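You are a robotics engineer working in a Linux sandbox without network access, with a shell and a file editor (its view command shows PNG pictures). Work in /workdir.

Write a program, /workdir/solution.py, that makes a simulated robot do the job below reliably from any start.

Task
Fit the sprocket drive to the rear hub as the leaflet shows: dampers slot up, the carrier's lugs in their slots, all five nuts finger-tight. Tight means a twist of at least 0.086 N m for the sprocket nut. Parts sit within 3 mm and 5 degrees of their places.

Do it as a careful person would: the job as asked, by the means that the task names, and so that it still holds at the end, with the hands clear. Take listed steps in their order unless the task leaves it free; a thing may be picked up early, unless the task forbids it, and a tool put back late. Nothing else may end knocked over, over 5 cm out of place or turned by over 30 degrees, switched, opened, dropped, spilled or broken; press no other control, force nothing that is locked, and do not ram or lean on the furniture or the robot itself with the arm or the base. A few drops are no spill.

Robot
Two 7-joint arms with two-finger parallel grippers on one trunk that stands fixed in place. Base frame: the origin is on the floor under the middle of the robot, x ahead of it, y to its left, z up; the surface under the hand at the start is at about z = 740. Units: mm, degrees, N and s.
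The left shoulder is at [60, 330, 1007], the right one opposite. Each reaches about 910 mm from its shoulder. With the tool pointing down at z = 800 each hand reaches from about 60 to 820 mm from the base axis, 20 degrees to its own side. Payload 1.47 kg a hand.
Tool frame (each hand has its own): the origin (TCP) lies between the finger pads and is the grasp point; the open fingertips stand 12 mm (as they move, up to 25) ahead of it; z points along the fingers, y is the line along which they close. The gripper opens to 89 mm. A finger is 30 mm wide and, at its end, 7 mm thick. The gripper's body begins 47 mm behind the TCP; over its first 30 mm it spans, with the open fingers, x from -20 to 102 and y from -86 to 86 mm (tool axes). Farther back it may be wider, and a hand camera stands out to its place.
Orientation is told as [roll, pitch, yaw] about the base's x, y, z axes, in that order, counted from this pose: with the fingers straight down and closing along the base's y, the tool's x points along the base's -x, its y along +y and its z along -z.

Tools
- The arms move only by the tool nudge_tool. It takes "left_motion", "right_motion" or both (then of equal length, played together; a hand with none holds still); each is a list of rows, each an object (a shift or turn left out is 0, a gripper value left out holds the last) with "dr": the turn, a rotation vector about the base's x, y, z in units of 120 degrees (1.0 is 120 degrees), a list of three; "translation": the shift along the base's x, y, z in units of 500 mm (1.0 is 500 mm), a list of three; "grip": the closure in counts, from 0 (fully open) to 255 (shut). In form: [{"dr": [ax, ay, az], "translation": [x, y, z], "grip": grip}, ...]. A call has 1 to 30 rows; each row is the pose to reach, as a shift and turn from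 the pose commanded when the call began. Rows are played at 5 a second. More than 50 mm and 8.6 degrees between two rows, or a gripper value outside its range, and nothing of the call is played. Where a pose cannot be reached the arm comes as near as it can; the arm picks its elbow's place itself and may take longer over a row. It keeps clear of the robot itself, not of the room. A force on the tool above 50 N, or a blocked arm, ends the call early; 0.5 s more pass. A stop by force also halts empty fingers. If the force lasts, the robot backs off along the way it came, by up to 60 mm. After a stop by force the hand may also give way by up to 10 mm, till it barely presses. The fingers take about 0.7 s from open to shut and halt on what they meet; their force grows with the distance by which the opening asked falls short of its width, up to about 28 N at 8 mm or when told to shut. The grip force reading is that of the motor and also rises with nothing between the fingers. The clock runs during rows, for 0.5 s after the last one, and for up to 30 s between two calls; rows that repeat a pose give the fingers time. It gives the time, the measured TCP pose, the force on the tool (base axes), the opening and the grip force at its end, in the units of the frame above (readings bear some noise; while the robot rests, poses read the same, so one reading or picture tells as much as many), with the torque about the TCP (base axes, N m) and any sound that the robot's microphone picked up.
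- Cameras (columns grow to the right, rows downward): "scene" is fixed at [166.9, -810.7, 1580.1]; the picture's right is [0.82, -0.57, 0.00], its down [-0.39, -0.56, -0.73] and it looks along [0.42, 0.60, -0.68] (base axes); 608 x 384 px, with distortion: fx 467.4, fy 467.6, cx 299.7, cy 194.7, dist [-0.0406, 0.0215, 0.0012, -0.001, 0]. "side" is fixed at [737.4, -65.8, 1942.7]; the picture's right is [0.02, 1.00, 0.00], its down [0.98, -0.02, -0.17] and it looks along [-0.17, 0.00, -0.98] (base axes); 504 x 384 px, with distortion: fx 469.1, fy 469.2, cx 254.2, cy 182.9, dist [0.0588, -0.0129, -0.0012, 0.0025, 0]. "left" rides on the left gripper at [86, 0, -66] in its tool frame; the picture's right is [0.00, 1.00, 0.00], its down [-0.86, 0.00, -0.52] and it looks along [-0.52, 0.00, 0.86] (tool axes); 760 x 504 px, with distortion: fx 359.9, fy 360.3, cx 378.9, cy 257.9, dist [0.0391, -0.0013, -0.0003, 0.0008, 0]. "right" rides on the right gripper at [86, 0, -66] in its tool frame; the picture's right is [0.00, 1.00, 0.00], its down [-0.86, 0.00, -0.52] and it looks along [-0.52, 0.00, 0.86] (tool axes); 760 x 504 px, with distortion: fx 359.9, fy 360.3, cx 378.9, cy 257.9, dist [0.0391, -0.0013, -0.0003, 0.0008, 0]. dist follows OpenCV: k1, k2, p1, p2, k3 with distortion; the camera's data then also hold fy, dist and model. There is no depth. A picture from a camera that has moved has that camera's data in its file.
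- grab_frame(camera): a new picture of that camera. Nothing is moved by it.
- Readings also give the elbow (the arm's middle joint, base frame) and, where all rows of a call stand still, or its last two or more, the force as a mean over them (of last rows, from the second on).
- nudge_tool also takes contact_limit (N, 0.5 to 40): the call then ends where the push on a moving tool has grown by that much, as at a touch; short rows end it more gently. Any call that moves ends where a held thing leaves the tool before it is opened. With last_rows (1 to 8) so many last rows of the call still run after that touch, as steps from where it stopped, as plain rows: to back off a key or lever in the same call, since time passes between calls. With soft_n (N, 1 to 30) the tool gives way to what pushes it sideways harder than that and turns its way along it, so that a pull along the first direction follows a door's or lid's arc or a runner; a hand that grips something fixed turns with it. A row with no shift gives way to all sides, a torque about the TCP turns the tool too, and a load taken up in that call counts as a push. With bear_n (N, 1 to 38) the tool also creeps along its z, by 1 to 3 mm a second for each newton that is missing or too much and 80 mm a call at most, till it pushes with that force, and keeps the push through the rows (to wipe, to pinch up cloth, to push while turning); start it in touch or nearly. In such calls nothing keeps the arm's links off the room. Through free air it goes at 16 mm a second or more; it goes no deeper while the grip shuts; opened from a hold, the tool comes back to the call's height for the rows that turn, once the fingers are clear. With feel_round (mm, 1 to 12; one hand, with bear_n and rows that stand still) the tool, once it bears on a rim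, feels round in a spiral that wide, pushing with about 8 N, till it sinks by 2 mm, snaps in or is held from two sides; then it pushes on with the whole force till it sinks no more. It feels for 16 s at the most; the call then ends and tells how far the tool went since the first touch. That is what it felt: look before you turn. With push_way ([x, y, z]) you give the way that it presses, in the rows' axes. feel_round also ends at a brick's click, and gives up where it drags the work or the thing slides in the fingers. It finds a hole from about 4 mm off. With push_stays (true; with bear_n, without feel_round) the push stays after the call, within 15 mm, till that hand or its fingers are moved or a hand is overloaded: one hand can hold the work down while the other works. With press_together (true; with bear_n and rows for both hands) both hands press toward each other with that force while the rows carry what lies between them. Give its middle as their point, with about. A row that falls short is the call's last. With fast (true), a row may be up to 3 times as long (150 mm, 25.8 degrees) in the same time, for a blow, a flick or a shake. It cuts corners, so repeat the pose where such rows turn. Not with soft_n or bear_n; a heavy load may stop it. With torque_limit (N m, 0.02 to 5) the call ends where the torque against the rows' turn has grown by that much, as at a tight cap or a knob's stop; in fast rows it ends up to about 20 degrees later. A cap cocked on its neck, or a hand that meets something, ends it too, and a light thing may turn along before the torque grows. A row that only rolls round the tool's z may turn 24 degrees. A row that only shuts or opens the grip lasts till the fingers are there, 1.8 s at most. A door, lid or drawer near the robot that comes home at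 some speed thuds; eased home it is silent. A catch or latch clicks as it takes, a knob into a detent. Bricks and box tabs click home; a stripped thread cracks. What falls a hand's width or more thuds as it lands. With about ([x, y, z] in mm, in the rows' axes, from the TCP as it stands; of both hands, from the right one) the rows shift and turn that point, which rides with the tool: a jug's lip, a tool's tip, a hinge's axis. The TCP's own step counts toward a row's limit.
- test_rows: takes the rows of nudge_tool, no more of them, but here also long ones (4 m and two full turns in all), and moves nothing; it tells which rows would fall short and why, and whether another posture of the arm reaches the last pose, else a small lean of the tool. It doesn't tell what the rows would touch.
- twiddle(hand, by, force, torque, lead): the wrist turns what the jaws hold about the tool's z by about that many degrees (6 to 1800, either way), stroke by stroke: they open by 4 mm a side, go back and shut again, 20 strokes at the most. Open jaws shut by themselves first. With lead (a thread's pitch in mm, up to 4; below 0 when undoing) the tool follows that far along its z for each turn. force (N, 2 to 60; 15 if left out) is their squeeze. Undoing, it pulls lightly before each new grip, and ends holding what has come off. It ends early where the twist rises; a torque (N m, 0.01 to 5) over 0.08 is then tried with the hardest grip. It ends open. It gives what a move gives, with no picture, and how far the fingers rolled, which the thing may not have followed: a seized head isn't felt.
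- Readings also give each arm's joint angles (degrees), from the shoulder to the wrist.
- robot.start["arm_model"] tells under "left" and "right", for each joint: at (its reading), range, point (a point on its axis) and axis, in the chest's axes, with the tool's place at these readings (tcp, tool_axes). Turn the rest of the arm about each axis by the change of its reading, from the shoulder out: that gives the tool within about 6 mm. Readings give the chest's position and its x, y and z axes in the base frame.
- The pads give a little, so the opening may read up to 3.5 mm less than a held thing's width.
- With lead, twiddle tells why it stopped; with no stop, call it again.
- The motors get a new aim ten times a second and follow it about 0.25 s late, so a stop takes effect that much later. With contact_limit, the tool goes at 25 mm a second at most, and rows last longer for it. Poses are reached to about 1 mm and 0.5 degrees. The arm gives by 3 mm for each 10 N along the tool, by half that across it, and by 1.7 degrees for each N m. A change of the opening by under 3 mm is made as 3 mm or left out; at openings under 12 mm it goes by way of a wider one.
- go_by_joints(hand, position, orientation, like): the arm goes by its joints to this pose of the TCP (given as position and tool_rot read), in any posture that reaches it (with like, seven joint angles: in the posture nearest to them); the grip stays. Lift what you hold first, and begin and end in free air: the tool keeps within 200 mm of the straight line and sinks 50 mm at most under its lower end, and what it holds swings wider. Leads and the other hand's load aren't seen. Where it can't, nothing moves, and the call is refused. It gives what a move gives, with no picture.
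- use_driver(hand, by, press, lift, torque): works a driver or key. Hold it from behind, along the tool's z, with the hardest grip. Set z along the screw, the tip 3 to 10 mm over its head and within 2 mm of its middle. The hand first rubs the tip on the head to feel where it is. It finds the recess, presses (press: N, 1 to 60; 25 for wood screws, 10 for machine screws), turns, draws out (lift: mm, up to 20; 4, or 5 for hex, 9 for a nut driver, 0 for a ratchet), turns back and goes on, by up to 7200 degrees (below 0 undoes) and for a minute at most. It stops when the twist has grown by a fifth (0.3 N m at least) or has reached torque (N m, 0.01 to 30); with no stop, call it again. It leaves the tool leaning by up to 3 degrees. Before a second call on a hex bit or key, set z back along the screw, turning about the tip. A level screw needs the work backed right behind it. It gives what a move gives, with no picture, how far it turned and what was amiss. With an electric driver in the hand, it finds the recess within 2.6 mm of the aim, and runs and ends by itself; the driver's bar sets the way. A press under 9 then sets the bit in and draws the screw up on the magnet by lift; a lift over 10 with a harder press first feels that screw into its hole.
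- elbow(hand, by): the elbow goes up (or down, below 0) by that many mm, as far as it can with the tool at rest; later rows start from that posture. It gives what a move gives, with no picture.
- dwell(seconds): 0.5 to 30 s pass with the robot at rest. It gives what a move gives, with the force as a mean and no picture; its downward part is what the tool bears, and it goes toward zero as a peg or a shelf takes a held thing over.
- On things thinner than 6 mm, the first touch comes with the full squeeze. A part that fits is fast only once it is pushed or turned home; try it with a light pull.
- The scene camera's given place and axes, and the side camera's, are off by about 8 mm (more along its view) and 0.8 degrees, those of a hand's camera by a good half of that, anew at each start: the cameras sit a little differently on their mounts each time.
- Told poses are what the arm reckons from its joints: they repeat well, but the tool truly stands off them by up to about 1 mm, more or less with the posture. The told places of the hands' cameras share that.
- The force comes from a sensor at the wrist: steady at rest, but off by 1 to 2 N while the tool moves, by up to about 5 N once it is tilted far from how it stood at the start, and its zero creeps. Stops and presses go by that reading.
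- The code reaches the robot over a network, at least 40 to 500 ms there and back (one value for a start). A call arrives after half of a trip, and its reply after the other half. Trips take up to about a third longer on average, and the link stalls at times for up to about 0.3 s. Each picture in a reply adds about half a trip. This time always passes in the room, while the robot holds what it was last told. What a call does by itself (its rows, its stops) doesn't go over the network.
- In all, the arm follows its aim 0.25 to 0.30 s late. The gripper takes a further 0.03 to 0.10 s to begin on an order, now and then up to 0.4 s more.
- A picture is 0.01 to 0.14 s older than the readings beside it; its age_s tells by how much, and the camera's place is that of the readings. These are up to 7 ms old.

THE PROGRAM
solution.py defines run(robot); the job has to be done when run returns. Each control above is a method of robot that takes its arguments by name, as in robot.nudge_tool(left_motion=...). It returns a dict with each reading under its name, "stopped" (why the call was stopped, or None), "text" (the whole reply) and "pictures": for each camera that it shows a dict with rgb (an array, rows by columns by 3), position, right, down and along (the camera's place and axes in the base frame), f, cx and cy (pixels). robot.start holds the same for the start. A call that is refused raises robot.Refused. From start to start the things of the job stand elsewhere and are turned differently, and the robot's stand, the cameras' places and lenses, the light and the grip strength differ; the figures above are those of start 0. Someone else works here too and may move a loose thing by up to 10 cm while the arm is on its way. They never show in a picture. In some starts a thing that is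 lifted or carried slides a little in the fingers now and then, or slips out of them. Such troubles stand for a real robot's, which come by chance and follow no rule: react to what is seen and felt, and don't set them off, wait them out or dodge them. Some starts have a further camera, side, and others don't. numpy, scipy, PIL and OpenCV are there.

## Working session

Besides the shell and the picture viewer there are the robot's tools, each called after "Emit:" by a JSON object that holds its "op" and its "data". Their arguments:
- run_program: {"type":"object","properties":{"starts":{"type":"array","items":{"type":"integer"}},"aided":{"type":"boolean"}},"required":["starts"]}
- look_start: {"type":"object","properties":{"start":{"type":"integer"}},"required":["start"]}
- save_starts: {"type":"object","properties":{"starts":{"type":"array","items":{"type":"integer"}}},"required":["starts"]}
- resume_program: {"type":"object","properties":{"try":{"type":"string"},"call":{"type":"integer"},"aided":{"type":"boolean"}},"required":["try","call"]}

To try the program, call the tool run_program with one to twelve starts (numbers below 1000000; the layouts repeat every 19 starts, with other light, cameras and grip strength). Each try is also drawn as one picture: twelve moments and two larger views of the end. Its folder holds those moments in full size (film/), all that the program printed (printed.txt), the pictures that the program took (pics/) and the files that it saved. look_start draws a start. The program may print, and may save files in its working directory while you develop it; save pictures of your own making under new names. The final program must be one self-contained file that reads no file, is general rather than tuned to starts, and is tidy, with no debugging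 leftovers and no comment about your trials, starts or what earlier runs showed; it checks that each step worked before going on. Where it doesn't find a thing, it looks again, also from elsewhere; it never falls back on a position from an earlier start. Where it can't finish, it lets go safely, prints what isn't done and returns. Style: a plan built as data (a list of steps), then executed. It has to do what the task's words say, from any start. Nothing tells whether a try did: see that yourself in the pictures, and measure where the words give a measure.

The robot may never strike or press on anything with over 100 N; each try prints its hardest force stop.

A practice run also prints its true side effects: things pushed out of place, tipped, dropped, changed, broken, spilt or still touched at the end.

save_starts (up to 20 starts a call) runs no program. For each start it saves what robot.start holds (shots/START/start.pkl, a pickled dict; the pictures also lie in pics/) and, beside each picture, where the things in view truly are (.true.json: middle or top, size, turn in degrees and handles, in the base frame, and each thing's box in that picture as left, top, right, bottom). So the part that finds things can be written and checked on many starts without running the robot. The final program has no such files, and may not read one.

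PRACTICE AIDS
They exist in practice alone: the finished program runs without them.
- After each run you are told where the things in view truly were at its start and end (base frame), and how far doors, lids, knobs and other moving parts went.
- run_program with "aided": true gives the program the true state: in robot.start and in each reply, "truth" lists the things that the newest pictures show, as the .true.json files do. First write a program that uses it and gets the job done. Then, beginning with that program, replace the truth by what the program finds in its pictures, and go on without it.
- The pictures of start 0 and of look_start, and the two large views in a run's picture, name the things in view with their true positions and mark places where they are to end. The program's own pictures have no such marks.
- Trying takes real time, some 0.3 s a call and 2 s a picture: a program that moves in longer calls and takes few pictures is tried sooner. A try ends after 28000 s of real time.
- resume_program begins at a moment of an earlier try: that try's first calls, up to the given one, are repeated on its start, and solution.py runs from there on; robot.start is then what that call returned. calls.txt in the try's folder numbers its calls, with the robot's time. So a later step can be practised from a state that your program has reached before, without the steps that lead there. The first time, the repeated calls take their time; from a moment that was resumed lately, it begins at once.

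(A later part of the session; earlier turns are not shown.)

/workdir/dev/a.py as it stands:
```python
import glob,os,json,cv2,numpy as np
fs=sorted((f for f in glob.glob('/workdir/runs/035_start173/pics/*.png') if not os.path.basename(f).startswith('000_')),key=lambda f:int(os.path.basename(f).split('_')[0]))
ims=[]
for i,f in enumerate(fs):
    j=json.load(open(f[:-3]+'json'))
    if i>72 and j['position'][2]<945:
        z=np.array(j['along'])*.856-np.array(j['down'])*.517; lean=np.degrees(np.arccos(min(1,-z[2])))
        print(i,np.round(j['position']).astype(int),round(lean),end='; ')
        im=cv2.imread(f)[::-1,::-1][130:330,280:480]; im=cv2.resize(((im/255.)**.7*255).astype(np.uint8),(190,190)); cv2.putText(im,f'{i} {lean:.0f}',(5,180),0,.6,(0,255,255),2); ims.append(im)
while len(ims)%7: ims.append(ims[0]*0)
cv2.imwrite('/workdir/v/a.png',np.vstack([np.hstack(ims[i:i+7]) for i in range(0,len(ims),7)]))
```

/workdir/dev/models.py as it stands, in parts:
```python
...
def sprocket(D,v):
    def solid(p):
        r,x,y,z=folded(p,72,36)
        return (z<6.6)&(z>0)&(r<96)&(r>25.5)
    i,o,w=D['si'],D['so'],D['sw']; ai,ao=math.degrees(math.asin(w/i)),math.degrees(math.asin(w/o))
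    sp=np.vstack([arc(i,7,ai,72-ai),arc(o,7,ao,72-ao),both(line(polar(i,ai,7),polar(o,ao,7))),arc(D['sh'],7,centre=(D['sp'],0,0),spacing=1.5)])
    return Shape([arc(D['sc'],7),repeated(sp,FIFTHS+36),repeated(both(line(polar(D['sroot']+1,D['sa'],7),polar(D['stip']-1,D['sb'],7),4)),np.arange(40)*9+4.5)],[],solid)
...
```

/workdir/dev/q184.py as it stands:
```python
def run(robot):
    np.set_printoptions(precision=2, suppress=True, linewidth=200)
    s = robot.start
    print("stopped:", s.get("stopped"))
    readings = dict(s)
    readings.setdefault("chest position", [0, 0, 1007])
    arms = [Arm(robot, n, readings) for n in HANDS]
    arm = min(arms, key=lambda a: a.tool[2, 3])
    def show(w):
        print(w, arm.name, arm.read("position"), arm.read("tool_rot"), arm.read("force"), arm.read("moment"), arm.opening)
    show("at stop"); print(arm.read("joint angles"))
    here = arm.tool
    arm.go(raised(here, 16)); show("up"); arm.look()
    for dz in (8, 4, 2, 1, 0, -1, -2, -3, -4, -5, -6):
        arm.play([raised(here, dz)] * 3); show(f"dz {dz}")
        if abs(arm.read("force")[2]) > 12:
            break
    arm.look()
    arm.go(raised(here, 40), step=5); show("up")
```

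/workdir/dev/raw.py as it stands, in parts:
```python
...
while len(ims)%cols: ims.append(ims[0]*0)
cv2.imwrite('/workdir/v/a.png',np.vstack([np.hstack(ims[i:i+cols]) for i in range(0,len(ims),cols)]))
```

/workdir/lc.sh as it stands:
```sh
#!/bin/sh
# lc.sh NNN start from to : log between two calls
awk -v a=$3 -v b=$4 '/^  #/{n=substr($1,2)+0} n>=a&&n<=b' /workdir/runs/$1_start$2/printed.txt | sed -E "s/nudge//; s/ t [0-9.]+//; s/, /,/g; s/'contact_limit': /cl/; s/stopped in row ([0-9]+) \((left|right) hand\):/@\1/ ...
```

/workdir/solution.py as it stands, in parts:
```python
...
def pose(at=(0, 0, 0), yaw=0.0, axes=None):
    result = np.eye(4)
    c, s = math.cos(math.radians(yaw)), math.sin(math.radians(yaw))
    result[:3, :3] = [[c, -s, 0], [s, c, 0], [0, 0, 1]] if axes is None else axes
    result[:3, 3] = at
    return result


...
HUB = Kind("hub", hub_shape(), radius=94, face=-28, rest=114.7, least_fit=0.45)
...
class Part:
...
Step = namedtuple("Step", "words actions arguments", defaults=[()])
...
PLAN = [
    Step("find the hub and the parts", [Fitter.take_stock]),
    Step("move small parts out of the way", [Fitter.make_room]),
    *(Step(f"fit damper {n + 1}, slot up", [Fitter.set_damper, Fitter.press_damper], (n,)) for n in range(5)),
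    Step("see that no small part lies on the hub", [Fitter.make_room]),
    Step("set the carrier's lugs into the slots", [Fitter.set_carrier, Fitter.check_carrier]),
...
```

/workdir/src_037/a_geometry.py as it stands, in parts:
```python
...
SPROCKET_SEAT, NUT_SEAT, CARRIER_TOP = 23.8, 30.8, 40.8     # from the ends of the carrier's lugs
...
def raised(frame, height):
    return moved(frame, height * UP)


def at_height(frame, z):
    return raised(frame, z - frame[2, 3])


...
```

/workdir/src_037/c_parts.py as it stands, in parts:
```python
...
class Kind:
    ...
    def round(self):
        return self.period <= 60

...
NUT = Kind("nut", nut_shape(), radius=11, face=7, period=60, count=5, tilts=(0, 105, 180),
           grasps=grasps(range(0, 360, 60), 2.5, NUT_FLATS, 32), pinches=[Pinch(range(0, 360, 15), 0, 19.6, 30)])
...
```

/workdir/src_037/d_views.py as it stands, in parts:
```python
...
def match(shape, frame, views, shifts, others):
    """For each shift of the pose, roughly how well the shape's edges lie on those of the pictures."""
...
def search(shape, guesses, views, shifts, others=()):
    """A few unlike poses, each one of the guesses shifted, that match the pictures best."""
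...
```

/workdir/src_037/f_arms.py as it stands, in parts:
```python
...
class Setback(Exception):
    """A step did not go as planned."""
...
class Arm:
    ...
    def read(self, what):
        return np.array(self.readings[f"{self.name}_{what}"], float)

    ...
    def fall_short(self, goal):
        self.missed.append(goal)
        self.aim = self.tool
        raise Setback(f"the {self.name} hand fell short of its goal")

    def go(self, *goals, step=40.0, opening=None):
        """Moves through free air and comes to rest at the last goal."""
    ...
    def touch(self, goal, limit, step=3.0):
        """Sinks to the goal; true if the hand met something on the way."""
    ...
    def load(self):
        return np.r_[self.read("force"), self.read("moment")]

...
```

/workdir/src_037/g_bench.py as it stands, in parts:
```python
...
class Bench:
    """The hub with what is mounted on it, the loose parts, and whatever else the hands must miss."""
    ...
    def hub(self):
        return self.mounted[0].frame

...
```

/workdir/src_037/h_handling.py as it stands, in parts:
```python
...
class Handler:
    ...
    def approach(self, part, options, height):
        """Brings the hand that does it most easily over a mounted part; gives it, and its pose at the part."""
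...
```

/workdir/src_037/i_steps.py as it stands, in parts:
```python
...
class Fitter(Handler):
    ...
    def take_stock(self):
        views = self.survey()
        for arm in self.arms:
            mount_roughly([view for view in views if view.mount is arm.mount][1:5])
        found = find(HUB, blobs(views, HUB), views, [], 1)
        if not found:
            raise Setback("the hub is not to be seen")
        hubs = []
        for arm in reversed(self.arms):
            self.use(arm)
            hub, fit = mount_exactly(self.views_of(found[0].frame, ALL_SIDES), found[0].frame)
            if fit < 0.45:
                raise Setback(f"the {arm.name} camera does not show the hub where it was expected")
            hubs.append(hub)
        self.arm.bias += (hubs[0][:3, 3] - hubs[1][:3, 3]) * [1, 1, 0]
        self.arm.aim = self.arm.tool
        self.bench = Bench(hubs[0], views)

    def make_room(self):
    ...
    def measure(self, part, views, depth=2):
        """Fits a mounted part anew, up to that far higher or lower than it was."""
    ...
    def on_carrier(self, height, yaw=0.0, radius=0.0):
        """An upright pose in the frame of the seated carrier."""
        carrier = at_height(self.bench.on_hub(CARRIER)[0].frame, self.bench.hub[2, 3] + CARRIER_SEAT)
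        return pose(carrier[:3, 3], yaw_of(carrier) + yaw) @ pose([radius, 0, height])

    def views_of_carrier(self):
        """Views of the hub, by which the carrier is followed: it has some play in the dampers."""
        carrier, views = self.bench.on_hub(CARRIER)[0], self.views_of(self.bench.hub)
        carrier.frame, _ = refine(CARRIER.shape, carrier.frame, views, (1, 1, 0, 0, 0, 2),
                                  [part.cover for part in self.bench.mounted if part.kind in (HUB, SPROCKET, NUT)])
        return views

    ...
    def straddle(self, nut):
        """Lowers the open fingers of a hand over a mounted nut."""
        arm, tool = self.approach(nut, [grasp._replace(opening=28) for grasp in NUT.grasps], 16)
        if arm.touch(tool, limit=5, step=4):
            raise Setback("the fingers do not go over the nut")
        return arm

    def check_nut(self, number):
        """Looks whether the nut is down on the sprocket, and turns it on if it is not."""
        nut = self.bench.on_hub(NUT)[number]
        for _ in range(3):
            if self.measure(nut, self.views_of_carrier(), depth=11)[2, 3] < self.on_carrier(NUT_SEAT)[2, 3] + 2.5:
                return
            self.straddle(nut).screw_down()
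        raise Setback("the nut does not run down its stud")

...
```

```bash
cd /workdir && cat > dev/t30.py <<'E'
import re,glob,ast,numpy as np
np.set_printoptions(precision=1,suppress=True,linewidth=200)
pat=re.compile(r"  #(\d+) ([lr]) (\w+) (\{.*?\})? ?t ([\d.]+) (\[.*?\]) (\[.*?\]) F (\[.*?\]) M (\[.*?\]) o ([\d.-]+) ([\d.-]+) j (-?\d+) ?(.*)")
def calls(f):
    out=[];step=None
    for l in open(f):
        if l.startswith('STEP'): step=l
        m=pat.match(l)
        if m: out.append(dict(n=int(m[1]),h=m[2],name=m[3],o=m[4] or '',t=float(m[5]),p=np.array(eval(m[6])),r=np.array(eval(m[7])),F=np.array(eval(m[8])),op=float(m[10]),x=m[13],step=step))
    return out
if __name__=='__main__':
  for f in sorted(glob.glob('/workdir/runs/02[17]_*/printed.txt')):
    C=calls(f); A=[];B=[]
    hz=[round(eval(re.search(r'hub (\[.*?\])',l)[1])[2],1) for l in open(f) if '~ mount' in l]
    for i,c in enumerate(C):
        if 'screw on' in c['step'] and "'contact_limit': 4" in c['o'] and c['p'][2]>880: A.append('%s%.1f/%.1f'%(c['h'],c['p'][2]-900,c['p'][2]-C[i-1]['p'][2]+7))
        if 'tighten' in c['step'] and "'contact_limit': 5" in c['o']: B.append('%s%.1f%s'%(c['h'],c['p'][2]-890,'!' if 'stopped' in c['x'] else ''))
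    print(f.split('/')[3],hz,' '.join(A),'|',' '.join(B))
E
python dev/t30.py
```

```text
021_start100 [855.0, 854.7] l6.1/-0.8 r6.2/0.3 r5.6/-0.1 r8.2/1.8 r6.2/0.1 | r6.7 r6.7 r7.1 r7.1 r6.7
021_start101 [854.6, 854.3] l5.8/-1.1 l5.3/-1.3 l6.1/-0.3 r5.4/-1.6 l6.2/0.1 | l6.3 l6.7 l6.7 l5.7 l6.1
021_start102 [854.1, 854.4] l5.7/-0.2 l6.4/-0.6 l6.2/-0.1 l6.4/-0.5 l6.5/-0.3 | l6.7 l7.0 l6.8 l6.5 l7.0
021_start104 [855.6, 854.9] r6.1/0.0 l6.0/-0.1 r5.9/-0.6 r7.0/-0.7 r6.3/-0.2 | r7.6 r6.8 r6.2 r7.1 r8.0
021_start105 [854.3, 854.5] r6.3/-0.2 l6.4/-0.7 l5.9/-0.5 r5.6/-1.0 r6.5/-0.4 | r7.1 r7.1 r6.7 r7.3 r6.8
021_start107 [854.8, 855.4] l6.5/0.6 r6.7/0.2 l6.7/0.9 r5.9/0.5 r6.1/0.2 | r6.6 r7.1 r7.1 r6.8 r7.1
021_start108 [854.9, 855.3] r6.3/-1.2 r6.0/-0.6 l6.7/-0.4 r5.9/-1.2 r6.0/-0.9 | r7.1 r7.3 r6.7 r7.6 r7.6
021_start109 [855.0, 855.0] l6.4/-0.5 l6.3/-0.5 l5.7/-1.0 l7.9/0.8 r6.1/-0.6 | l7.5 l6.6 l7.2 l7.1 l7.9
021_start112 [854.8, 855.0] l6.4/-1.0 l6.6/-0.5 l6.5/-0.2 l6.3/-0.4 r6.4/-0.4 | l7.6 l6.9 l7.1 l7.3 l7.0
021_start96 [854.7, 854.8] l6.0/0.1 r5.7/-0.7 r6.1/0.2 r6.5/-0.7 r6.4/-0.3 | r7.0 r6.1 r7.0 r6.4 r6.7
021_start97 [854.8, 855.2] l6.2/-0.9 r5.7/-0.4 r6.0/-0.3 r6.0/-1.2 l6.3/-0.3 | l6.9 l7.0 l6.7 l6.0 l7.1
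021_start98 [854.9, 853.8] r6.4/-0.3 r6.8/-0.4 r6.6/0.4 r6.5/0.6 r7.1/0.7 | r7.1 r7.3 r7.8 r7.3 r7.2
027_start133 [854.8, 854.9] r6.1/-1.3 r5.9/-0.5 r5.6/-1.4 r6.5/-0.6 r6.1/-1.3 | r7.7 r6.7 r7.2 r6.8 r6.9
027_start136 [855.4, 855.3] r6.3/-2.0 r7.3/-0.8 r7.0/-0.8 r6.6/-1.5 | 
027_start137 [854.2, 855.4]  | 
027_start138 [855.1, 854.4] r5.9/-1.2 r6.4/-1.0 r6.4/-1.1 r5.8/-1.0 r6.0/-0.7 | r6.4 r6.8 r6.6 r6.6 r7.0
027_start140 [854.1, 854.6] l6.3/-0.4 l6.3/0.0 l6.9/0.3 l6.2/-0.2 l6.4/0.0 | l7.0 l6.5 l7.3 l6.6 l7.2
027_start141 [854.0, 854.5] l5.3/-0.4 l5.4/-0.4 l5.8/-0.2 l5.3/-0.6 l5.8/0.0 | l6.9 l6.8 l7.0 l7.7 l6.5
027_start143 [853.5, 853.4] l6.2/0.5 r5.7/0.0 r5.0/-1.2 l5.5/0.0 r5.3/0.0 | r6.8 r5.6 r5.6 r6.0 r5.1
027_start144 [855.0, 855.3] l5.9/-1.0 l6.1/-0.8 l6.0/-1.5 l6.3/-0.9 r6.2/-0.8 | l6.7 l6.4 l7.1 l7.0 l6.7
027_start146 [854.1, 854.9] r5.3/-0.9 r6.4/-0.1 l6.2/0.1 r6.4/-0.4 r5.7/0.2 | r6.5 r6.3 r7.0 r6.4 r5.9
027_start148 [854.9, 855.4] l6.5/-1.1 r6.5/-0.6 r6.5/-0.7 r6.1/-1.1 r6.1/-1.2 | r7.4 r7.2 r7.7 r6.2 r6.4
027_start149 [854.4, 854.7] r6.4/-0.7 r6.3/-0.5 r6.2/-0.5 r6.5/-0.5 r5.9/-0.5 | r7.0 r7.0 r6.8 r6.5 r6.5
027_start151 [854.7, 854.7] l7.2/-0.5 l6.3/-0.3 l6.0/-0.4 r6.0/-1.3 r6.2/-1.2 | r6.8 r6.1 r6.6 r7.4 r7.8
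```

```bash
cd /workdir && cat > dev/t31.py <<'E'
from t30 import *
R={k:[] for k in('damper','carrier','collar','take')}
for f in sorted(glob.glob('/workdir/runs/02[127]_*/printed.txt')+glob.glob('/workdir/runs/030_*/printed.txt')):
    C=calls(f); row={k:[] for k in R}
    hz=[eval(re.search(r'hub (\[.*?\])',l)[1])[2] for l in open(f) if '~ mount' in l]
    for i,c in enumerate(C):
        def low():
            z=[]
            for d in C[i:]:
                if d['p'][2]>c['p'][2]+8: break
                z.append(d['p'][2])
            return min(z)
        if 'fit damper' in c['step'] and "'contact_limit': 6" in c['o'] and c['op']<22 and c['p'][2]>860: row['damper'].append(low()-(hz[0]-21.7+22+24.6))
        if "carrier's" in c['step'] and "'contact_limit': 8" in c['o'] and c['p'][2]>860: row['carrier'].append(low()-(C[i-1]['p'][2]-73))
        if "collar" in c['step'] and "'contact_limit': 5" in c['o'] and c['p'][2]>860: row['collar'].append(low()-(C[i-1]['p'][2]-30))
    print(f.split('/')[3],round(hz[0],1),round(hz[1],1),*[np.array(v) for v in row.values() if v])
    for k in R: R[k]+=row[k]
for k,v in R.items():
    if v: print(k,len(v),np.percentile(v,[0,5,50,95,98,100]))
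E
cd dev && python t31.py; cd ..; grep -h '~ measure' runs/02[17]_*/printed.txt | python -c "
import sys,re,numpy as np
np.set_printoptions(precision=2,suppress=True)
D={}
for l in sys.stdin:
    m=re.search(r\"\['(\w+)'\] p\d+ (\[.*?\]) \S+ d (\[.*?\]) fit (\S+)\",l); D.setdefault(m[1],[]).append([eval(m[2])[2],np.linalg.norm(eval(m[3])[:3]),float(m[4])])
for k,v in D.items(): print(k,len(v)); print(np.percentile(v,[0,2,10,50,90,98,100],axis=0).T)
"
```

```text
021_start100 855.0 854.7 [-1.1 -1.8 -1.  -0.7 -1.3] [-0.6] [0.3]
021_start101 854.6 854.3 [-1.3 -1.3 -1.1 -1.1 -1.1] [-0.4] [1.]
021_start102 854.1 854.4 [-0.4 -0.4 -0.5 -0.  -0.4] [0.] [0.4]
021_start104 855.6 854.9 [-2.1 -1.9 -1.8 -1.8 -1.6] [-1.2] [0.]
021_start105 854.3 854.5 [-0.5 -0.3 -0.2 -0.7 -0.5] [0.2] [0.1]
021_start107 854.8 855.4 [-1.5 -0.2 -1.4 -1.4 -1.8] [0.] [0.5]
021_start108 854.9 855.3 [-1.2 -0.1 -2.1 -1.9 -1.9] [-0.3] [-0.1]
021_start109 855.0 855.0 [-1.8 -1.  -1.3 -1.  -1. ] [-0.7] [0.2]
021_start112 854.8 855.0 [-0.2 -1.3 -0.3 -0.4 -0.9] [0.2] [0.6]
021_start96 854.7 854.8 [-1.  -0.7 -0.9 -0.6 -0.9] [-1.1] [0.6]
021_start97 854.8 855.2 [-1.  -1.  -0.9 -0.4 -0.5] [-0.2] [0.2]
021_start98 854.9 853.8 [-0.4 -2.2 -1.7 -1.7 -0.9] [-0.6] [1.1]
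022_start113 854.7 854.1 [-1.8 -0.6 -1.5 -1.1 -1.1]
022_start114 854.8 854.7 [-1.2 -1.  -0.9 -1.  -0.6] [-0.6]
022_start115 854.4 854.5 [-0.7 -0.9 -0.5 -0.6 -0.9]
022_start117 854.8 854.0 [-1.5 -1.3 -1.7 -1.7 -1.5]
022_start118 855.1 854.3 [-1.6 -1.3 -1.8 -1.4 -1.5]
022_start120 854.7 855.2 [-0.2 -0.6 -0.2 -0.4 -0.6]
022_start122 854.7 855.9 [-1.5  0.3  0.6 -0.9  0.3] [0.2] [0.7]
022_start124 854.8 854.9 [-0.9 -1.1 -1.1]
022_start125 854.3 854.6 [-0.1 -0.4 -0.4 -0.1 -0.1]
022_start129 855.8 853.9 [-1.8]
027_start133 854.8 854.9 [-1.1 -1.1 -0.8 -1.1 -0.8] [0.2] [-0.3]
027_start136 855.4 855.3 [-1.1 -0.9 -0.8  0.  -1.8] [-1.9]
027_start137 854.2 855.4 [-0.7 -0.1  0.2  0.2  0.5] [1.3]
027_start138 855.1 854.4 [-1.2 -1.1 -1.2 -1.2 -1.6] [-0.3] [0.]
027_start140 854.1 854.6 [-0.2 -0.1  0.1  0.4  0.2] [0.8] [0.5]
027_start141 854.0 854.5 [-0.2 -0.5 -0.1 -0.5 -0.4] [0.5] [1.1]
027_start143 853.5 853.4 [-0.  -0.4 -0.5 -0.7 -0.5] [0.5] [1.6]
027_start144 855.0 855.3 [-0.9 -1.  -1.  -0.4 -1.3] [-0.4] [0.]
027_start146 854.1 854.9 [-0.3 -0.2  0.1 -0.   0.9] [0.1] [0.2]
027_start148 854.9 855.4 [-1.1 -0.4 -0.6 -0.7 -1.2] [-0.3] [0.5]
027_start149 854.4 854.7 [-0.8 -0.9 -0.5 -0.8 -0.8] [-0.1] [0.]
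027_start151 854.7 854.7 [-1.  -0.4 -1.  -0.9 -1. ] [-0.3] [0.2]
030_start152 854.6 854.7 [-0.9 -0.6 -0.5 -0.4 -1.1] [-0.3]
030_start153 854.8 854.7 [-0.7 -0.9 -1.  -0.7 -1.4]
030_start154 854.8 855.5 [-0.2  0.2 -0.7 -0.8 -0.9] [-0.5]
030_start155 854.7 855.0 [-1.2 -0.6 -1.2 -0.8 -1.8] [-0.7]
030_start156 854.8 855.0 [-0.9 -0.8 -0.1 -0.6 -0.8]
030_start157 854.6 855.1 [-0.6 -0.5 -1.   0.2 -0.3]
030_start158 854.2 854.5 [-0.8 -0.3 -0.6 -0.8 -0.6]
030_start159 853.8 855.0 [ 0.1  1.3  0.1 -0.7 -0.1]
030_start160 854.5 854.9 [-0.9 -0.7 -0.5 -0.9 -0.3]
030_start161 855.0 854.9 [-0.5 -1.2 -0.8 -0.8 -0.9]
030_start162 854.8 854.3 [-1.8 -0.6 -1.1 -0.9 -1. ]
030_start163 854.5 854.4 [-0.9 -0.6 -1.2 -0.6 -1. ] [-0.4]
damper 224 [-2.2 -1.8 -0.8  0.2  0.4  1.3]
carrier 30 [-1.9 -1.2 -0.3  0.7  1.   1.3]
collar 23 [-0.3 -0.1  0.3  1.1  1.4  1.6]
carrier 24
[[837.8  837.89 838.23 838.7  839.1  839.42 839.7 ]
 [  0.24   0.24   0.32   0.55   1.23   1.47   1.56]
 [  0.7    0.72   0.76   0.81   0.87   0.89   0.89]]
sprocket 46
[[861.6  861.69 862.4  871.05 879.9  880.51 880.6 ]
 [  0.24   0.29   0.37   1.02   1.82   2.27   2.56]
 [  0.8    0.81   0.82   0.85   0.89   0.9    0.91]]
nut 126
[[868.5  868.9  869.4  870.   870.8  871.1  871.9 ]
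 [  0.1    0.24   8.01   9.52  10.11  10.46  10.62]
 [  0.67   0.7    0.75   0.84   0.91   0.94   0.96]]
collar 22
[[878.8  878.84 879.01 879.6  879.8  880.07 880.2 ]
 [  0.1    0.15   0.23   0.64   0.87   1.43   1.49]
 [  0.71   0.71   0.72   0.82   0.9    0.91   0.91]]
```

```bash
cd /workdir && sed -e 's/(hz\[0\]-21.7/(np.mean(hz[-2:])-21.7/' dev/t31.py > dev/a.py && (cd dev && python a.py | tail -3) && python - <<'E'
p='src/i_steps.py'
s=open(p).read()
def rep(a,b):
    global s
    assert s.count(a)==1,a
    s=s.replace(a,b)
rep('''        """Lowers the open fingers of a hand over a mounted nut."""
        arm, tool = self.approach(nut, [grasp._replace(opening=28) for grasp in NUT.grasps], 16)
        if arm.touch(tool, limit=5, step=4):
            raise Setback("the fingers do not go over the nut")
        return arm
''','''        """Lowers the open fingers of a hand over a mounted nut, till their tips are just off the sprocket."""
        arm, tool = self.approach(nut, [grasp._replace(opening=28) for grasp in NUT.grasps], 16)
        if arm.touch(tool, limit=5, step=4):
            if arm.tool[2, 3] > tool[2, 3] + 4:
                self.measure(nut, self.views_of_carrier())
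                arm.fall_short(tool)
            arm.go(raised(arm.aim, 1.5))
        return arm
''')
rep('''        self.bench = Bench(hubs[0], views)
''','''        self.bench = Bench(at_height(hubs[0], np.mean(hubs, axis=0)[2, 3]), views)
''')
rep('''self.on_carrier(NUT_SEAT)[2, 3] + 2.5:''','''self.on_carrier(NUT_SEAT)[2, 3] + 3:''')
open(p,'w').write(s)
E
grep -n "def at_height" -A6 src/a_geometry.py; grep -h '~ wrench' runs/027_*/printed.txt | awk '{printf "%s/%s ", $3,$5}'; echo; grep -h 'Could not' runs/035_*/printed.txt runs/037_*/printed.txt runs/027_*/printed.txt runs/021_*/printed.txt | sed -E 's/[0-9]/N/g' | sort | uniq -c | sort -rn | cut -c1-200
```

```text
damper 224 [-2.3 -1.7 -0.8 -0.1  0.   0.7]
carrier 30 [-1.9 -1.2 -0.3  0.7  1.   1.3]
collar 23 [-0.3 -0.1  0.3  1.1  1.4  1.6]
78:def at_height(frame, z):
79-    return raised(frame, z - frame[2, 3])
80-
81-
82-def hand_pose(at, yaw, lean=(0, 0, 0)):
83-    return pose(at, axes=turn(lean) @ turn(yaw * UP) @ FINGERS_DOWN)
84-
0.23/17.2 0.25/17.2 0.26/17.2 0.24/17.2 0.22/17.7 0.29/17.7 0.23/17.1 0.24/17.1 0.22/17.1 0.21/17.1 0.23/17.1 0.23/17.1 0.22/17.1 0.27/17.1 0.27/17.1 0.27/17.0 0.27/17.0 0.24/17.0 0.22/17.0 0.21/17.0 0.25/17.7 0.22/17.1 0.27/17.7 0.23/17.7 0.21/17.7 0.20/17.2 0.24/17.2 0.28/17.2 0.22/17.2 0.24/17.2 0.25/17.7 0.25/17.1 0.23/17.1 0.23/17.7 0.23/17.1 0.25/17.6 0.27/17.2 0.24/17.2 0.27/17.6 0.25/17.2 0.28/17.1 0.22/17.1 0.21/17.1 0.22/17.1 0.23/17.1 0.26/17.2 0.21/17.2 0.23/17.2 0.22/17.2 0.26/17.2 
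     14 Could not screw on nut N: the nut got away.
     12 Could not tighten nut N: the fingers do not go over the nut.
     10 Could not screw on nut N: no nut lay where a hand can take it.
      9 Could not set the carrier's lugs into the slots: the carrier's lugs do not go into the slots.
      9 Could not lower the sprocket over the studs: no sprocket lay where a hand can take it.
      6 Could not move small parts away from the hub: the nut got away.
      4 Could not fit damper N, slot up: the left hand did not arrive: out of reach.
      3 Could not slide the collar onto the axle: the collar got away.
      3 Could not set the carrier's lugs into the slots: the carrier got away.
      3 Could not screw on nut N: the nut has shifted in the fingers.
      3 Could not screw on nut N: the nut does not run down its stud.
      2 Could not move small parts out of the way: the nut got away.
      2 Could not lower the sprocket over the studs: the sprocket got away.
      2 Could not fit damper N, slot up: the damper got away.
      2 Could not fit damper N, slot up: no damper lay where a hand can take it.
      1 Could not screw on nut N: the nut does not sit on its stud.
      1 Could not screw on nut N: the nut did not come to lie so that it can be mounted.
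      1 Could not move small parts out of the way: the collar got away.
      1 Could not fit damper N, slot up: the left hand fell short of its goal.
```

```bash
cd /workdir; grep -l 'does not run down' runs/0*/printed.txt; grep -n -E 'does not run down' runs/0{21,27,35}_*/printed.txt | cut -c1-140; cat > dev/a.py <<'E'
import glob,json,os,cv2,numpy as np
hubs={176:(500,-50),177:(450,100),178:(550,200),179:(450,200),180:(450,0),181:(550,50),182:(500,150),183:(450,100),184:(450,50),185:(500,200),186:(450,50),187:(450,50)}
ims=[]
for s in (177,179,182,185,186,187):
    fs=sorted((f for f in glob.glob(f'/workdir/runs/037_start{s}/pics/*.png') if not os.path.basename(f).startswith('000_')),key=lambda f:int(os.path.basename(f).split('_')[0]))
    print(s,len(fs),sorted(os.listdir(f'/workdir/runs/037_start{s}/film'))[:30])
E
python dev/a.py | cut -c1-400
```

```text
runs/021_start98/printed.txt
runs/021_start98/printed.txt:470:Could not screw on nut 2: the nut does not run down its stud.
runs/021_start98/printed.txt:508:Could not screw on nut 2: the nut does not run down its stud.
runs/021_start98/printed.txt:546:Could not screw on nut 2: the nut does not run down its stud.
177 106 ['00_0s.png', '01_38s.png', '02_108s.png', '03_187s.png', '04_309s.png', '05_436s.png', '06_669s.png', '07_916s.png', '08_1155s.png', '09_1359s.png', '10_1802s.png', '11_2032s.png']
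179 81 ['00_0s.png', '01_38s.png', '02_94s.png', '03_150s.png', '04_223s.png', '05_310s.png', '06_432s.png', '07_599s.png', '08_940s.png', '09_1122s.png', '10_1430s.png', '11_1639s.png']
182 88 ['00_0s.png', '01_40s.png', '02_95s.png', '03_162s.png', '04_230s.png', '05_317s.png', '06_390s.png', '07_538s.png', '08_899s.png', '09_1139s.png', '10_1441s.png', '11_1653s.png']
185 84 ['00_0s.png', '01_37s.png', '02_88s.png', '03_183s.png', '04_256s.png', '05_358s.png', '06_492s.png', '07_682s.png', '08_971s.png', '09_1229s.png', '10_1545s.png', '11_1789s.png']
186 96 ['00_0s.png', '01_36s.png', '02_87s.png', '03_195s.png', '04_277s.png', '05_388s.png', '06_534s.png', '07_734s.png', '08_1048s.png', '09_1355s.png', '10_1609s.png', '11_1800s.png']
187 83 ['00_0s.png', '01_41s.png', '02_96s.png', '03_176s.png', '04_257s.png', '05_355s.png', '06_551s.png', '07_754s.png', '08_1086s.png', '09_1341s.png', '10_1637s.png', '11_1871s.png']
```

```bash
cd /workdir && cat > dev/five.py <<'E'
# five.py NNN start:hubx,huby ...: the hub in the pictures round the carrier's hover
import glob,json,os,sys,cv2,numpy as np
ims=[]
for a in sys.argv[2:]:
    s,h=a.split(':'); hub=np.r_[eval(h),855.]
    fs=sorted((f for f in glob.glob(f'/workdir/runs/{sys.argv[1]}_start{s}/pics/*.png') if not os.path.basename(f).startswith('000_')),key=lambda f:int(os.path.basename(f).split('_')[0]))
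    J=[json.load(open(f[:-3]+'json')) for f in fs]
    tcp=[np.array(j['position'])+np.array(j['along'])*101.5+np.array(j['down'])*39.6 for j in J]
    k=[i for i,t in enumerate(tcp) if np.linalg.norm(t[:2]-hub[:2])<15 and 955<t[2]<972][0]
    for i in (k-2,k-1):
        j=J[i]; d=hub-j['position']; z=d@j['along']; u=j['cx']+j['f']*(d@j['right'])/z; v=j['cy']+j['f']*(d@j['down'])/z
        print(s,i,round(u),round(v),round(z))
    im=cv2.imread(fs[k-2])[::-1,::-1]; im=cv2.resize(((im/255.)**.7*255).astype(np.uint8),None,fx=.55,fy=.55,interpolation=cv2.INTER_AREA); cv2.putText(im,s,(5,20),0,.6,(0,255,255),2); ims.append(im)
while len(ims)%3: ims.append(ims[0]*0)
cv2.imwrite('/workdir/v/a.png',np.vstack([np.hstack(ims[i:i+3]) for i in range(0,len(ims),3)]))
E
python dev/five.py 037 177:450,100 179:450,200 182:500,150 185:500,200 186:450,50 187:450,50 | tr '\n' ';'
```

```text
177 64 438 394 296;177 65 488 703 159;179 39 879 -286 119;179 40 -2872 2097 -19;182 38 774 170 199;182 39 1716 466 59;185 42 799 214 214;185 43 1577 535 75;186 46 881 109 182;186 47 2458 331 43;187 41 773 -245 124;187 42 -2908 2464 -15;
```

View /workdir/v/a.png

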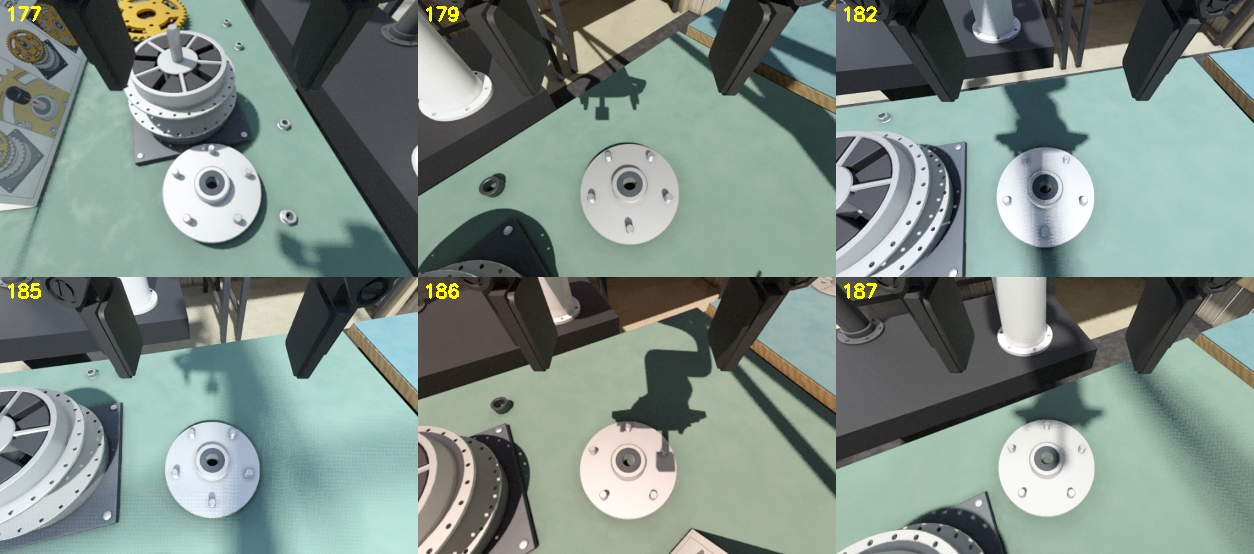

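```bash
cd /workdir && python - <<'E'
p='src/i_steps.py'
s=open(p).read()
a='''                self.measure(nut, self.views_of_carrier())
                arm.fall_short(tool)
'''
assert s.count(a)==1
s=s.replace(a,'''                arm.fall_short(tool)
''')
open(p,'w').write(s)
E
cat > dev/q184.py <<'E'

def _setup(F):
    F.bench = b = Bench.__new__(Bench)
    b.mounted = [Part(HUB, pose([450, 50, 854.7], 18))]
    nuts = [(482.7, 4.5, 868.3, -49 + 30), (450, 105, 867.5, 110 + 30), (398, 67, 867.5, 152), (418 + 6.5, 6 + 3, 870, -75 + 30), (502, 67, 870, -83 + 30)]
    b.mounted += [Part(NUT, pose(n[:3], n[3])) for n in nuts]
    F.arm = F.arms[1]; F.arms[0].parked = True
PLAN[:] = [Step('setup', [_setup])] + [s for s in PLAN if s.words.startswith('tighten')] + PLAN[-1:]
E
./mk.sh dev/q184.py
```

```text
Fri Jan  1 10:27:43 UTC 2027
```

Emit:
{"op": "resume_program", "data": {"try": "037_start184", "call": 631}}

```text
start 184: the program ran to its end; ended at 2097 s after 62 calls; force stops 0; side effects: none; picture: runs/039_start184/film.png
truly, at the start (base frame, mm): rubber damper middle [417.0, 520.0, 751.0], turned -157.0 degrees; rubber damper middle [322.0, 199.0, 751.0], turned 152.0 degrees; rubber damper middle [290.0, 378.0, 751.0], turned 149.0 degrees; rubber damper middle [562.0, 477.0, 751.0], turned -167.0 degrees; rubber damper middle [330.0, 495.0, 751.0], turned 34.0 degrees; sprocket carrier middle [456.0, 318.0, 760.0], turned 81.0 degrees; rear sprocket middle [498.0, -256.0, 761.0], turned -94.0 degrees; axle collar middle [255.0, -69.0, 748.0], turned 73.0 degrees; sprocket nut middle [499.0, -90.0, 746.0], turned -123.0 degrees; sprocket nut middle [293.0, 89.0, 746.0], turned -142.0 degrees; sprocket nut middle [250.0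, -205.0, 746.0], turned -17.0 degrees; sprocket nut middle [463.0, -442.0, 746.0], turned 61.0 degrees; sprocket nut middle [371.0, -107.0, 746.0], turned -177.0 degrees; sprocket rest middle [498.0, -256.0, 749.0], turned -94.0 degrees
truly, at the end (base frame, mm): sprocket carrier middle [450.0, 50.0, 860.0], turned 54.0 degrees; rear sprocket middle [451.0, 50.0, 866.0], turned -18.0 degrees; axle collar middle [255.0, -69.0, 748.0], turned 73.0 degrees; sprocket nut middle [503.0, 67.0, 875.0], turned -83.0 degrees; sprocket nut middle [418.0, 5.0, 875.0], turned -76.0 degrees; sprocket nut middle [483.0, 6.0, 875.0], turned -50.0 degrees; sprocket nut middle [450.0, 105.0, 875.0], turned 109.0 degrees; sprocket nut middle [398.0, 67.0, 875.0], turned 151.0 degrees
```

```bash
cd /workdir && ./lc.sh 039 184 0 62 m | cut -c1-170 | grep -v '^ *$'; grep -E '^(Nut|Could|Not|The)' runs/039_start184/printed.txt
```

```text
STEP [0] setup call 0
STEP [1] tighten nut 1 call 0
 #1 r [483.0,3.8,985.2] -138.5 F [-0.2,0.2,-0.1] M [-0.05,-0.05,0.02] o 28.6 0.0 j 9 
 #2 r [482.9,3.8,985.0] -138.5 F [0.0,0.4,0.0] M [-0.07,-0.03,0.02] o 28.6 0.1 j 9 
 #3 r [482.8,4.4,911.4] -139.0 F [-0.2,0.4,0.3] M [-0.07,-0.05,0.01] o 28.6 0.0 j 13 
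 #4 r {cl5} [483.1,4.4,895.9] -139.0 F [-0.9,0.3,1.9] M [-0.1,-0.06,0.02] o 28.6 0.2 j 14 
 #5 r [482.8,5.8,897.5] -138.9 F [-1.3,1.3,4.8] M [0.05,-0.11,0.0] o 16.7 24.0 j 14 
 #6 r [482.8,5.7,897.5] -139.5 F [-0.2,2.8,3.0] M [0.05,-0.05,0.18] o 17.3 24.7 j 14 
 #7 r [482.9,5.7,897.5] -140.6 F [0.3,3.4,2.8] M [-0.1,-0.07,0.26] o 17.3 24.0 j 15 
 #8 r [482.9,5.7,897.5] -141.8 F [0.1,3.2,2.8] M [-0.11,-0.08,0.36] o 17.3 24.2 j 16 
 #9 r [482.8,5.7,897.5] -143.1 F [-1.6,1.6,4.1] M [-0.12,-0.02,0.36] o 17.3 23.5 j 18 
 ~ wrench 0.27 o 17.3
 #10 r [482.8,5.6,897.4] -143.0 F [-0.2,0.5,-0.2] M [-0.08,-0.05,0.01] o 28.6 0.1 j 18 
 #11 r [482.7,4.0,940.5] -143.6 F [0.0,0.4,-0.3] M [-0.07,-0.02,0.01] o 28.6 0.0 j 16 
Nut 1 is tight: 0.27 N m.
STEP [2] tighten nut 2 call 11
 #12 r [482.7,3.8,984.9] -143.6 F [-0.3,0.6,-0.2] M [-0.1,-0.07,0.02] o 28.6 0.1 j 14 
 #13 r [450.2,104.6,984.9] -100.2 F [-0.1,0.5,0.0] M [-0.08,-0.04,0.03] o 28.6 0.0 j -13 
 #14 r [449.6,104.7,910.3] -99.9 F [-0.1,0.6,0.2] M [-0.11,-0.05,0.01] o 28.6 0.1 j -11 
 #15 r {cl5} [449.9,105.0,896.5] -99.9 F [-0.1,0.1,0.5] M [-0.06,-0.04,0.01] o 28.6 0.1 j -11 @4 touch
 #16 r [450.0,105.0,897.7] -99.9 F [-0.3,0.4,-0.1] M [-0.08,-0.07,0.02] o 28.6 0.0 j -11 
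 #17 r [450.1,105.4,898.3] -99.9 F [-0.4,0.6,1.4] M [-0.16,-0.01,0.02] o 17.3 24.1 j -11 
 #18 r [450.1,105.4,898.3] -100.8 F [0.2,0.3,0.3] M [0.01,-0.07,0.22] o 17.3 23.7 j -10 
 #19 r [450.2,105.4,898.3] -101.9 F [0.7,0.8,0.1] M [-0.07,-0.16,0.28] o 17.3 24.5 j -9 
 #20 r [450.2,105.5,898.3] -102.9 F [0.3,0.3,0.2] M [0.02,-0.06,0.31] o 17.3 24.2 j -8 
 #21 r [450.2,105.6,898.3] -104.0 F [0.0,0.5,0.2] M [-0.01,-0.07,0.29] o 17.7 23.9 j -7 
 ~ wrench 0.26 o 17.7
 #22 r [450.3,105.4,898.1] -104.6 F [-0.3,0.3,0.0] M [-0.06,-0.07,0.02] o 28.9 0.0 j -6 
 #23 r [450.3,104.9,942.9] -104.6 F [-0.3,0.2,-0.3] M [-0.04,-0.08,0.01] o 28.9 0.0 j -8 
Nut 2 is tight: 0.26 N m.
STEP [3] tighten nut 3 call 23
 #24 r [449.9,105.0,984.7] -104.6 F [-0.3,0.5,-0.2] M [-0.09,-0.08,0.01] o 28.9 0.0 j -10 
 #25 r [397.8,67.1,984.7] -88.0 F [-0.3,0.4,-0.1] M [-0.08,-0.06,0.02] o 28.9 0.0 j -26 
 #26 r [398.1,67.0,910.5] -88.0 F [-0.3,0.3,0.0] M [-0.07,-0.07,0.02] o 28.9 0.0 j -23 
 #27 r {cl5} [398.9,67.1,895.7] -88.0 F [-0.7,-0.8,3.0] M [-0.08,-0.1,0.01] o 28.9 0.1 j -22 
 #28 r [397.5,67.9,896.7] -87.9 F [-2.6,-1.2,5.5] M [-0.1,-0.02,0.0] o 19.7 24.4 j -22 
 ~ wrench 0.00 o 19.7
 #29 r [397.5,67.8,896.6] -88.0 F [-0.2,0.2,0.0] M [-0.05,-0.05,0.01] o 28.9 0.0 j -22 
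 #30 r [398.4,67.7,895.7] -73.1 F [0.1,-1.0,2.8] M [-0.07,-0.12,-0.01] o 28.9 0.2 j -35 
 #31 r [397.7,67.7,896.8] -72.9 F [-1.8,-1.8,5.4] M [-0.1,-0.09,0.08] o 18.7 24.2 j -36 
 ~ wrench 0.00 o 18.7
 #32 r [397.6,67.7,896.8] -72.8 F [-0.3,0.2,0.0] M [-0.05,-0.08,0.01] o 27.9 0.1 j -36 
 #33 r [398.7,67.1,895.6] -58.2 F [0.7,-0.9,2.5] M [-0.11,-0.09,0.0] o 27.9 0.1 j -49 
 #34 r [397.4,67.3,897.2] -58.0 F [-1.7,-2.0,5.9] M [-0.09,-0.07,0.07] o 17.3 24.2 j -49 
 #35 r [397.4,67.4,897.2] -58.6 F [-1.3,-1.8,5.2] M [-0.03,-0.05,0.33] o 17.3 23.9 j -48 
 #36 r [397.4,67.4,897.2] -59.6 F [-1.4,-1.6,5.3] M [-0.12,-0.07,0.3] o 17.3 23.0 j -47 
 #37 r [397.4,67.4,897.3] -61.0 F [-1.2,-1.8,5.4] M [-0.03,0.0,0.35] o 17.3 23.7 j -46 
 ~ wrench 0.24 o 17.3
 #38 r [397.3,67.4,897.1] -60.9 F [-0.1,0.5,0.0] M [-0.08,-0.05,0.01] o 28.6 0.1 j -46 
 #39 r [398.7,67.3,939.7] -61.5 F [-0.2,0.3,-0.1] M [-0.06,-0.06,0.01] o 28.6 0.1 j -48 
Nut 3 is tight: 0.24 N m.
STEP [4] tighten nut 4 call 39
 #40 r [398.3,67.2,984.3] -61.5 F [0.0,0.6,0.2] M [-0.11,-0.03,0.01] o 28.6 0.0 j -51 
 #41 r [424.4,9.1,984.7] -105.1 F [0.0,0.3,-0.1] M [-0.07,-0.03,0.01] o 28.6 0.1 j -22 
 #42 r [424.1,8.9,913.0] -105.0 F [0.1,0.3,0.3] M [-0.06,-0.02,0.02] o 28.6 0.0 j -17 
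 #43 r {cl5} [424.5,9.2,896.7] -105.0 F [-0.1,0.3,0.0] M [-0.05,-0.04,0.02] o 28.6 0.1 j -16 
 #44 r [420.4,10.8,897.4] -104.7 F [-7.1,0.0,3.3] M [-0.08,0.03,0.04] o 16.7 23.5 j -16 
 #45 r [420.4,10.9,897.3] -105.7 F [-8.1,0.3,3.9] M [-0.12,0.03,0.15] o 17.3 23.8 j -15 
 #46 r [420.5,10.8,897.3] -106.7 F [-5.8,0.3,3.7] M [-0.06,0.11,0.26] o 17.3 24.6 j -14 
 #47 r [420.7,11.0,897.2] -107.9 F [-5.0,1.4,0.8] M [-0.08,-0.01,0.32] o 17.3 24.1 j -13 
 #48 r [420.7,10.9,897.2] -108.9 F [-5.2,1.5,1.8] M [-0.13,0.0,0.3] o 17.7 23.8 j -12 
 ~ wrench 0.24 o 17.7
 #49 r [420.6,10.8,897.2] -108.8 F [-0.2,0.6,0.1] M [-0.11,-0.07,0.02] o 28.9 0.1 j -12 
 #50 r [424.7,8.7,942.0] -109.8 F [0.0,0.6,0.1] M [-0.11,-0.04,0.02] o 28.9 0.1 j -16 
Nut 4 is tight: 0.24 N m.
STEP [5] tighten nut 5 call 50
 #51 r [424.1,9.5,984.7] -109.9 F [0.3,0.5,0.1] M [-0.09,0.0,0.02] o 28.9 0.2 j -18 
 #52 r [502.6,66.8,984.7] -112.9 F [0.1,0.5,0.3] M [-0.09,-0.02,0.02] o 28.9 0.1 j -8 
 #53 r [501.6,66.1,912.5] -112.9 F [0.0,0.5,0.1] M [-0.09,-0.04,0.02] o 28.9 0.0 j -6 
 #54 r {cl5} [502.3,67.5,897.4] -112.9 F [0.2,0.4,-0.1] M [-0.07,-0.01,0.02] o 28.9 0.0 j -5 
 #55 r [502.8,67.5,898.3] -113.3 F [0.2,1.0,2.2] M [-0.1,-0.06,0.06] o 17.3 24.0 j -5 
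 #56 r [502.9,67.6,898.3] -113.9 F [0.2,0.2,3.3] M [-0.11,0.01,0.22] o 17.3 23.6 j -4 
 #57 r [503.0,67.7,898.3] -115.0 F [1.5,-0.2,3.0] M [-0.08,-0.06,0.34] o 17.3 23.3 j -3 
 #58 r [502.9,67.8,898.3] -116.2 F [1.7,0.2,2.9] M [-0.08,-0.09,0.34] o 17.7 24.1 j -2 
 ~ wrench 0.21 o 17.7
 #59 r [502.3,67.1,897.6] -116.7 F [0.0,0.7,0.0] M [-0.11,-0.04,0.02] o 28.9 0.1 j -2 
 #60 r [502.4,68.1,942.4] -116.7 F [-0.1,0.5,0.1] M [-0.09,-0.05,0.02] o 28.9 0.1 j -3 
Nut 5 is tight: 0.21 N m.
STEP [6] take the hands clear call 60
 #61 r [399.9,-560.9,1100.9] -179.9 F [0.3,0.2,1.1] M [-0.05,0.0,0.02] o 28.9 0.0 j -38 
 #62 r go_by {'position': [400.0,-560.0,1100.0],'orientation': [0,0,180],'like': [-85,45,70,115,-45,70,0]} [399.7,-560.5,1100.6] -179.9 F [-0.1,0.6,0.2] M [-0.11,-0.04,0.
The sprocket drive is fitted.
real 205 sim 2096.8
Nut 1 is tight: 0.27 N m.
Nut 2 is tight: 0.26 N m.
Nut 3 is tight: 0.24 N m.
Nut 4 is tight: 0.24 N m.
Nut 5 is tight: 0.21 N m.
The sprocket drive is fitted.
```

```bash
cd /workdir && cat src/*.py > solution.py && python -m py_compile solution.py && awk 'length>120' solution.py | wc -l && md5sum solution.py; rm -rf src_040; cp -r src src_040; cp solution.py solution_040.py
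```

```text
0
18ea1a79d69e389c499435602a4d8e78  solution.py
```

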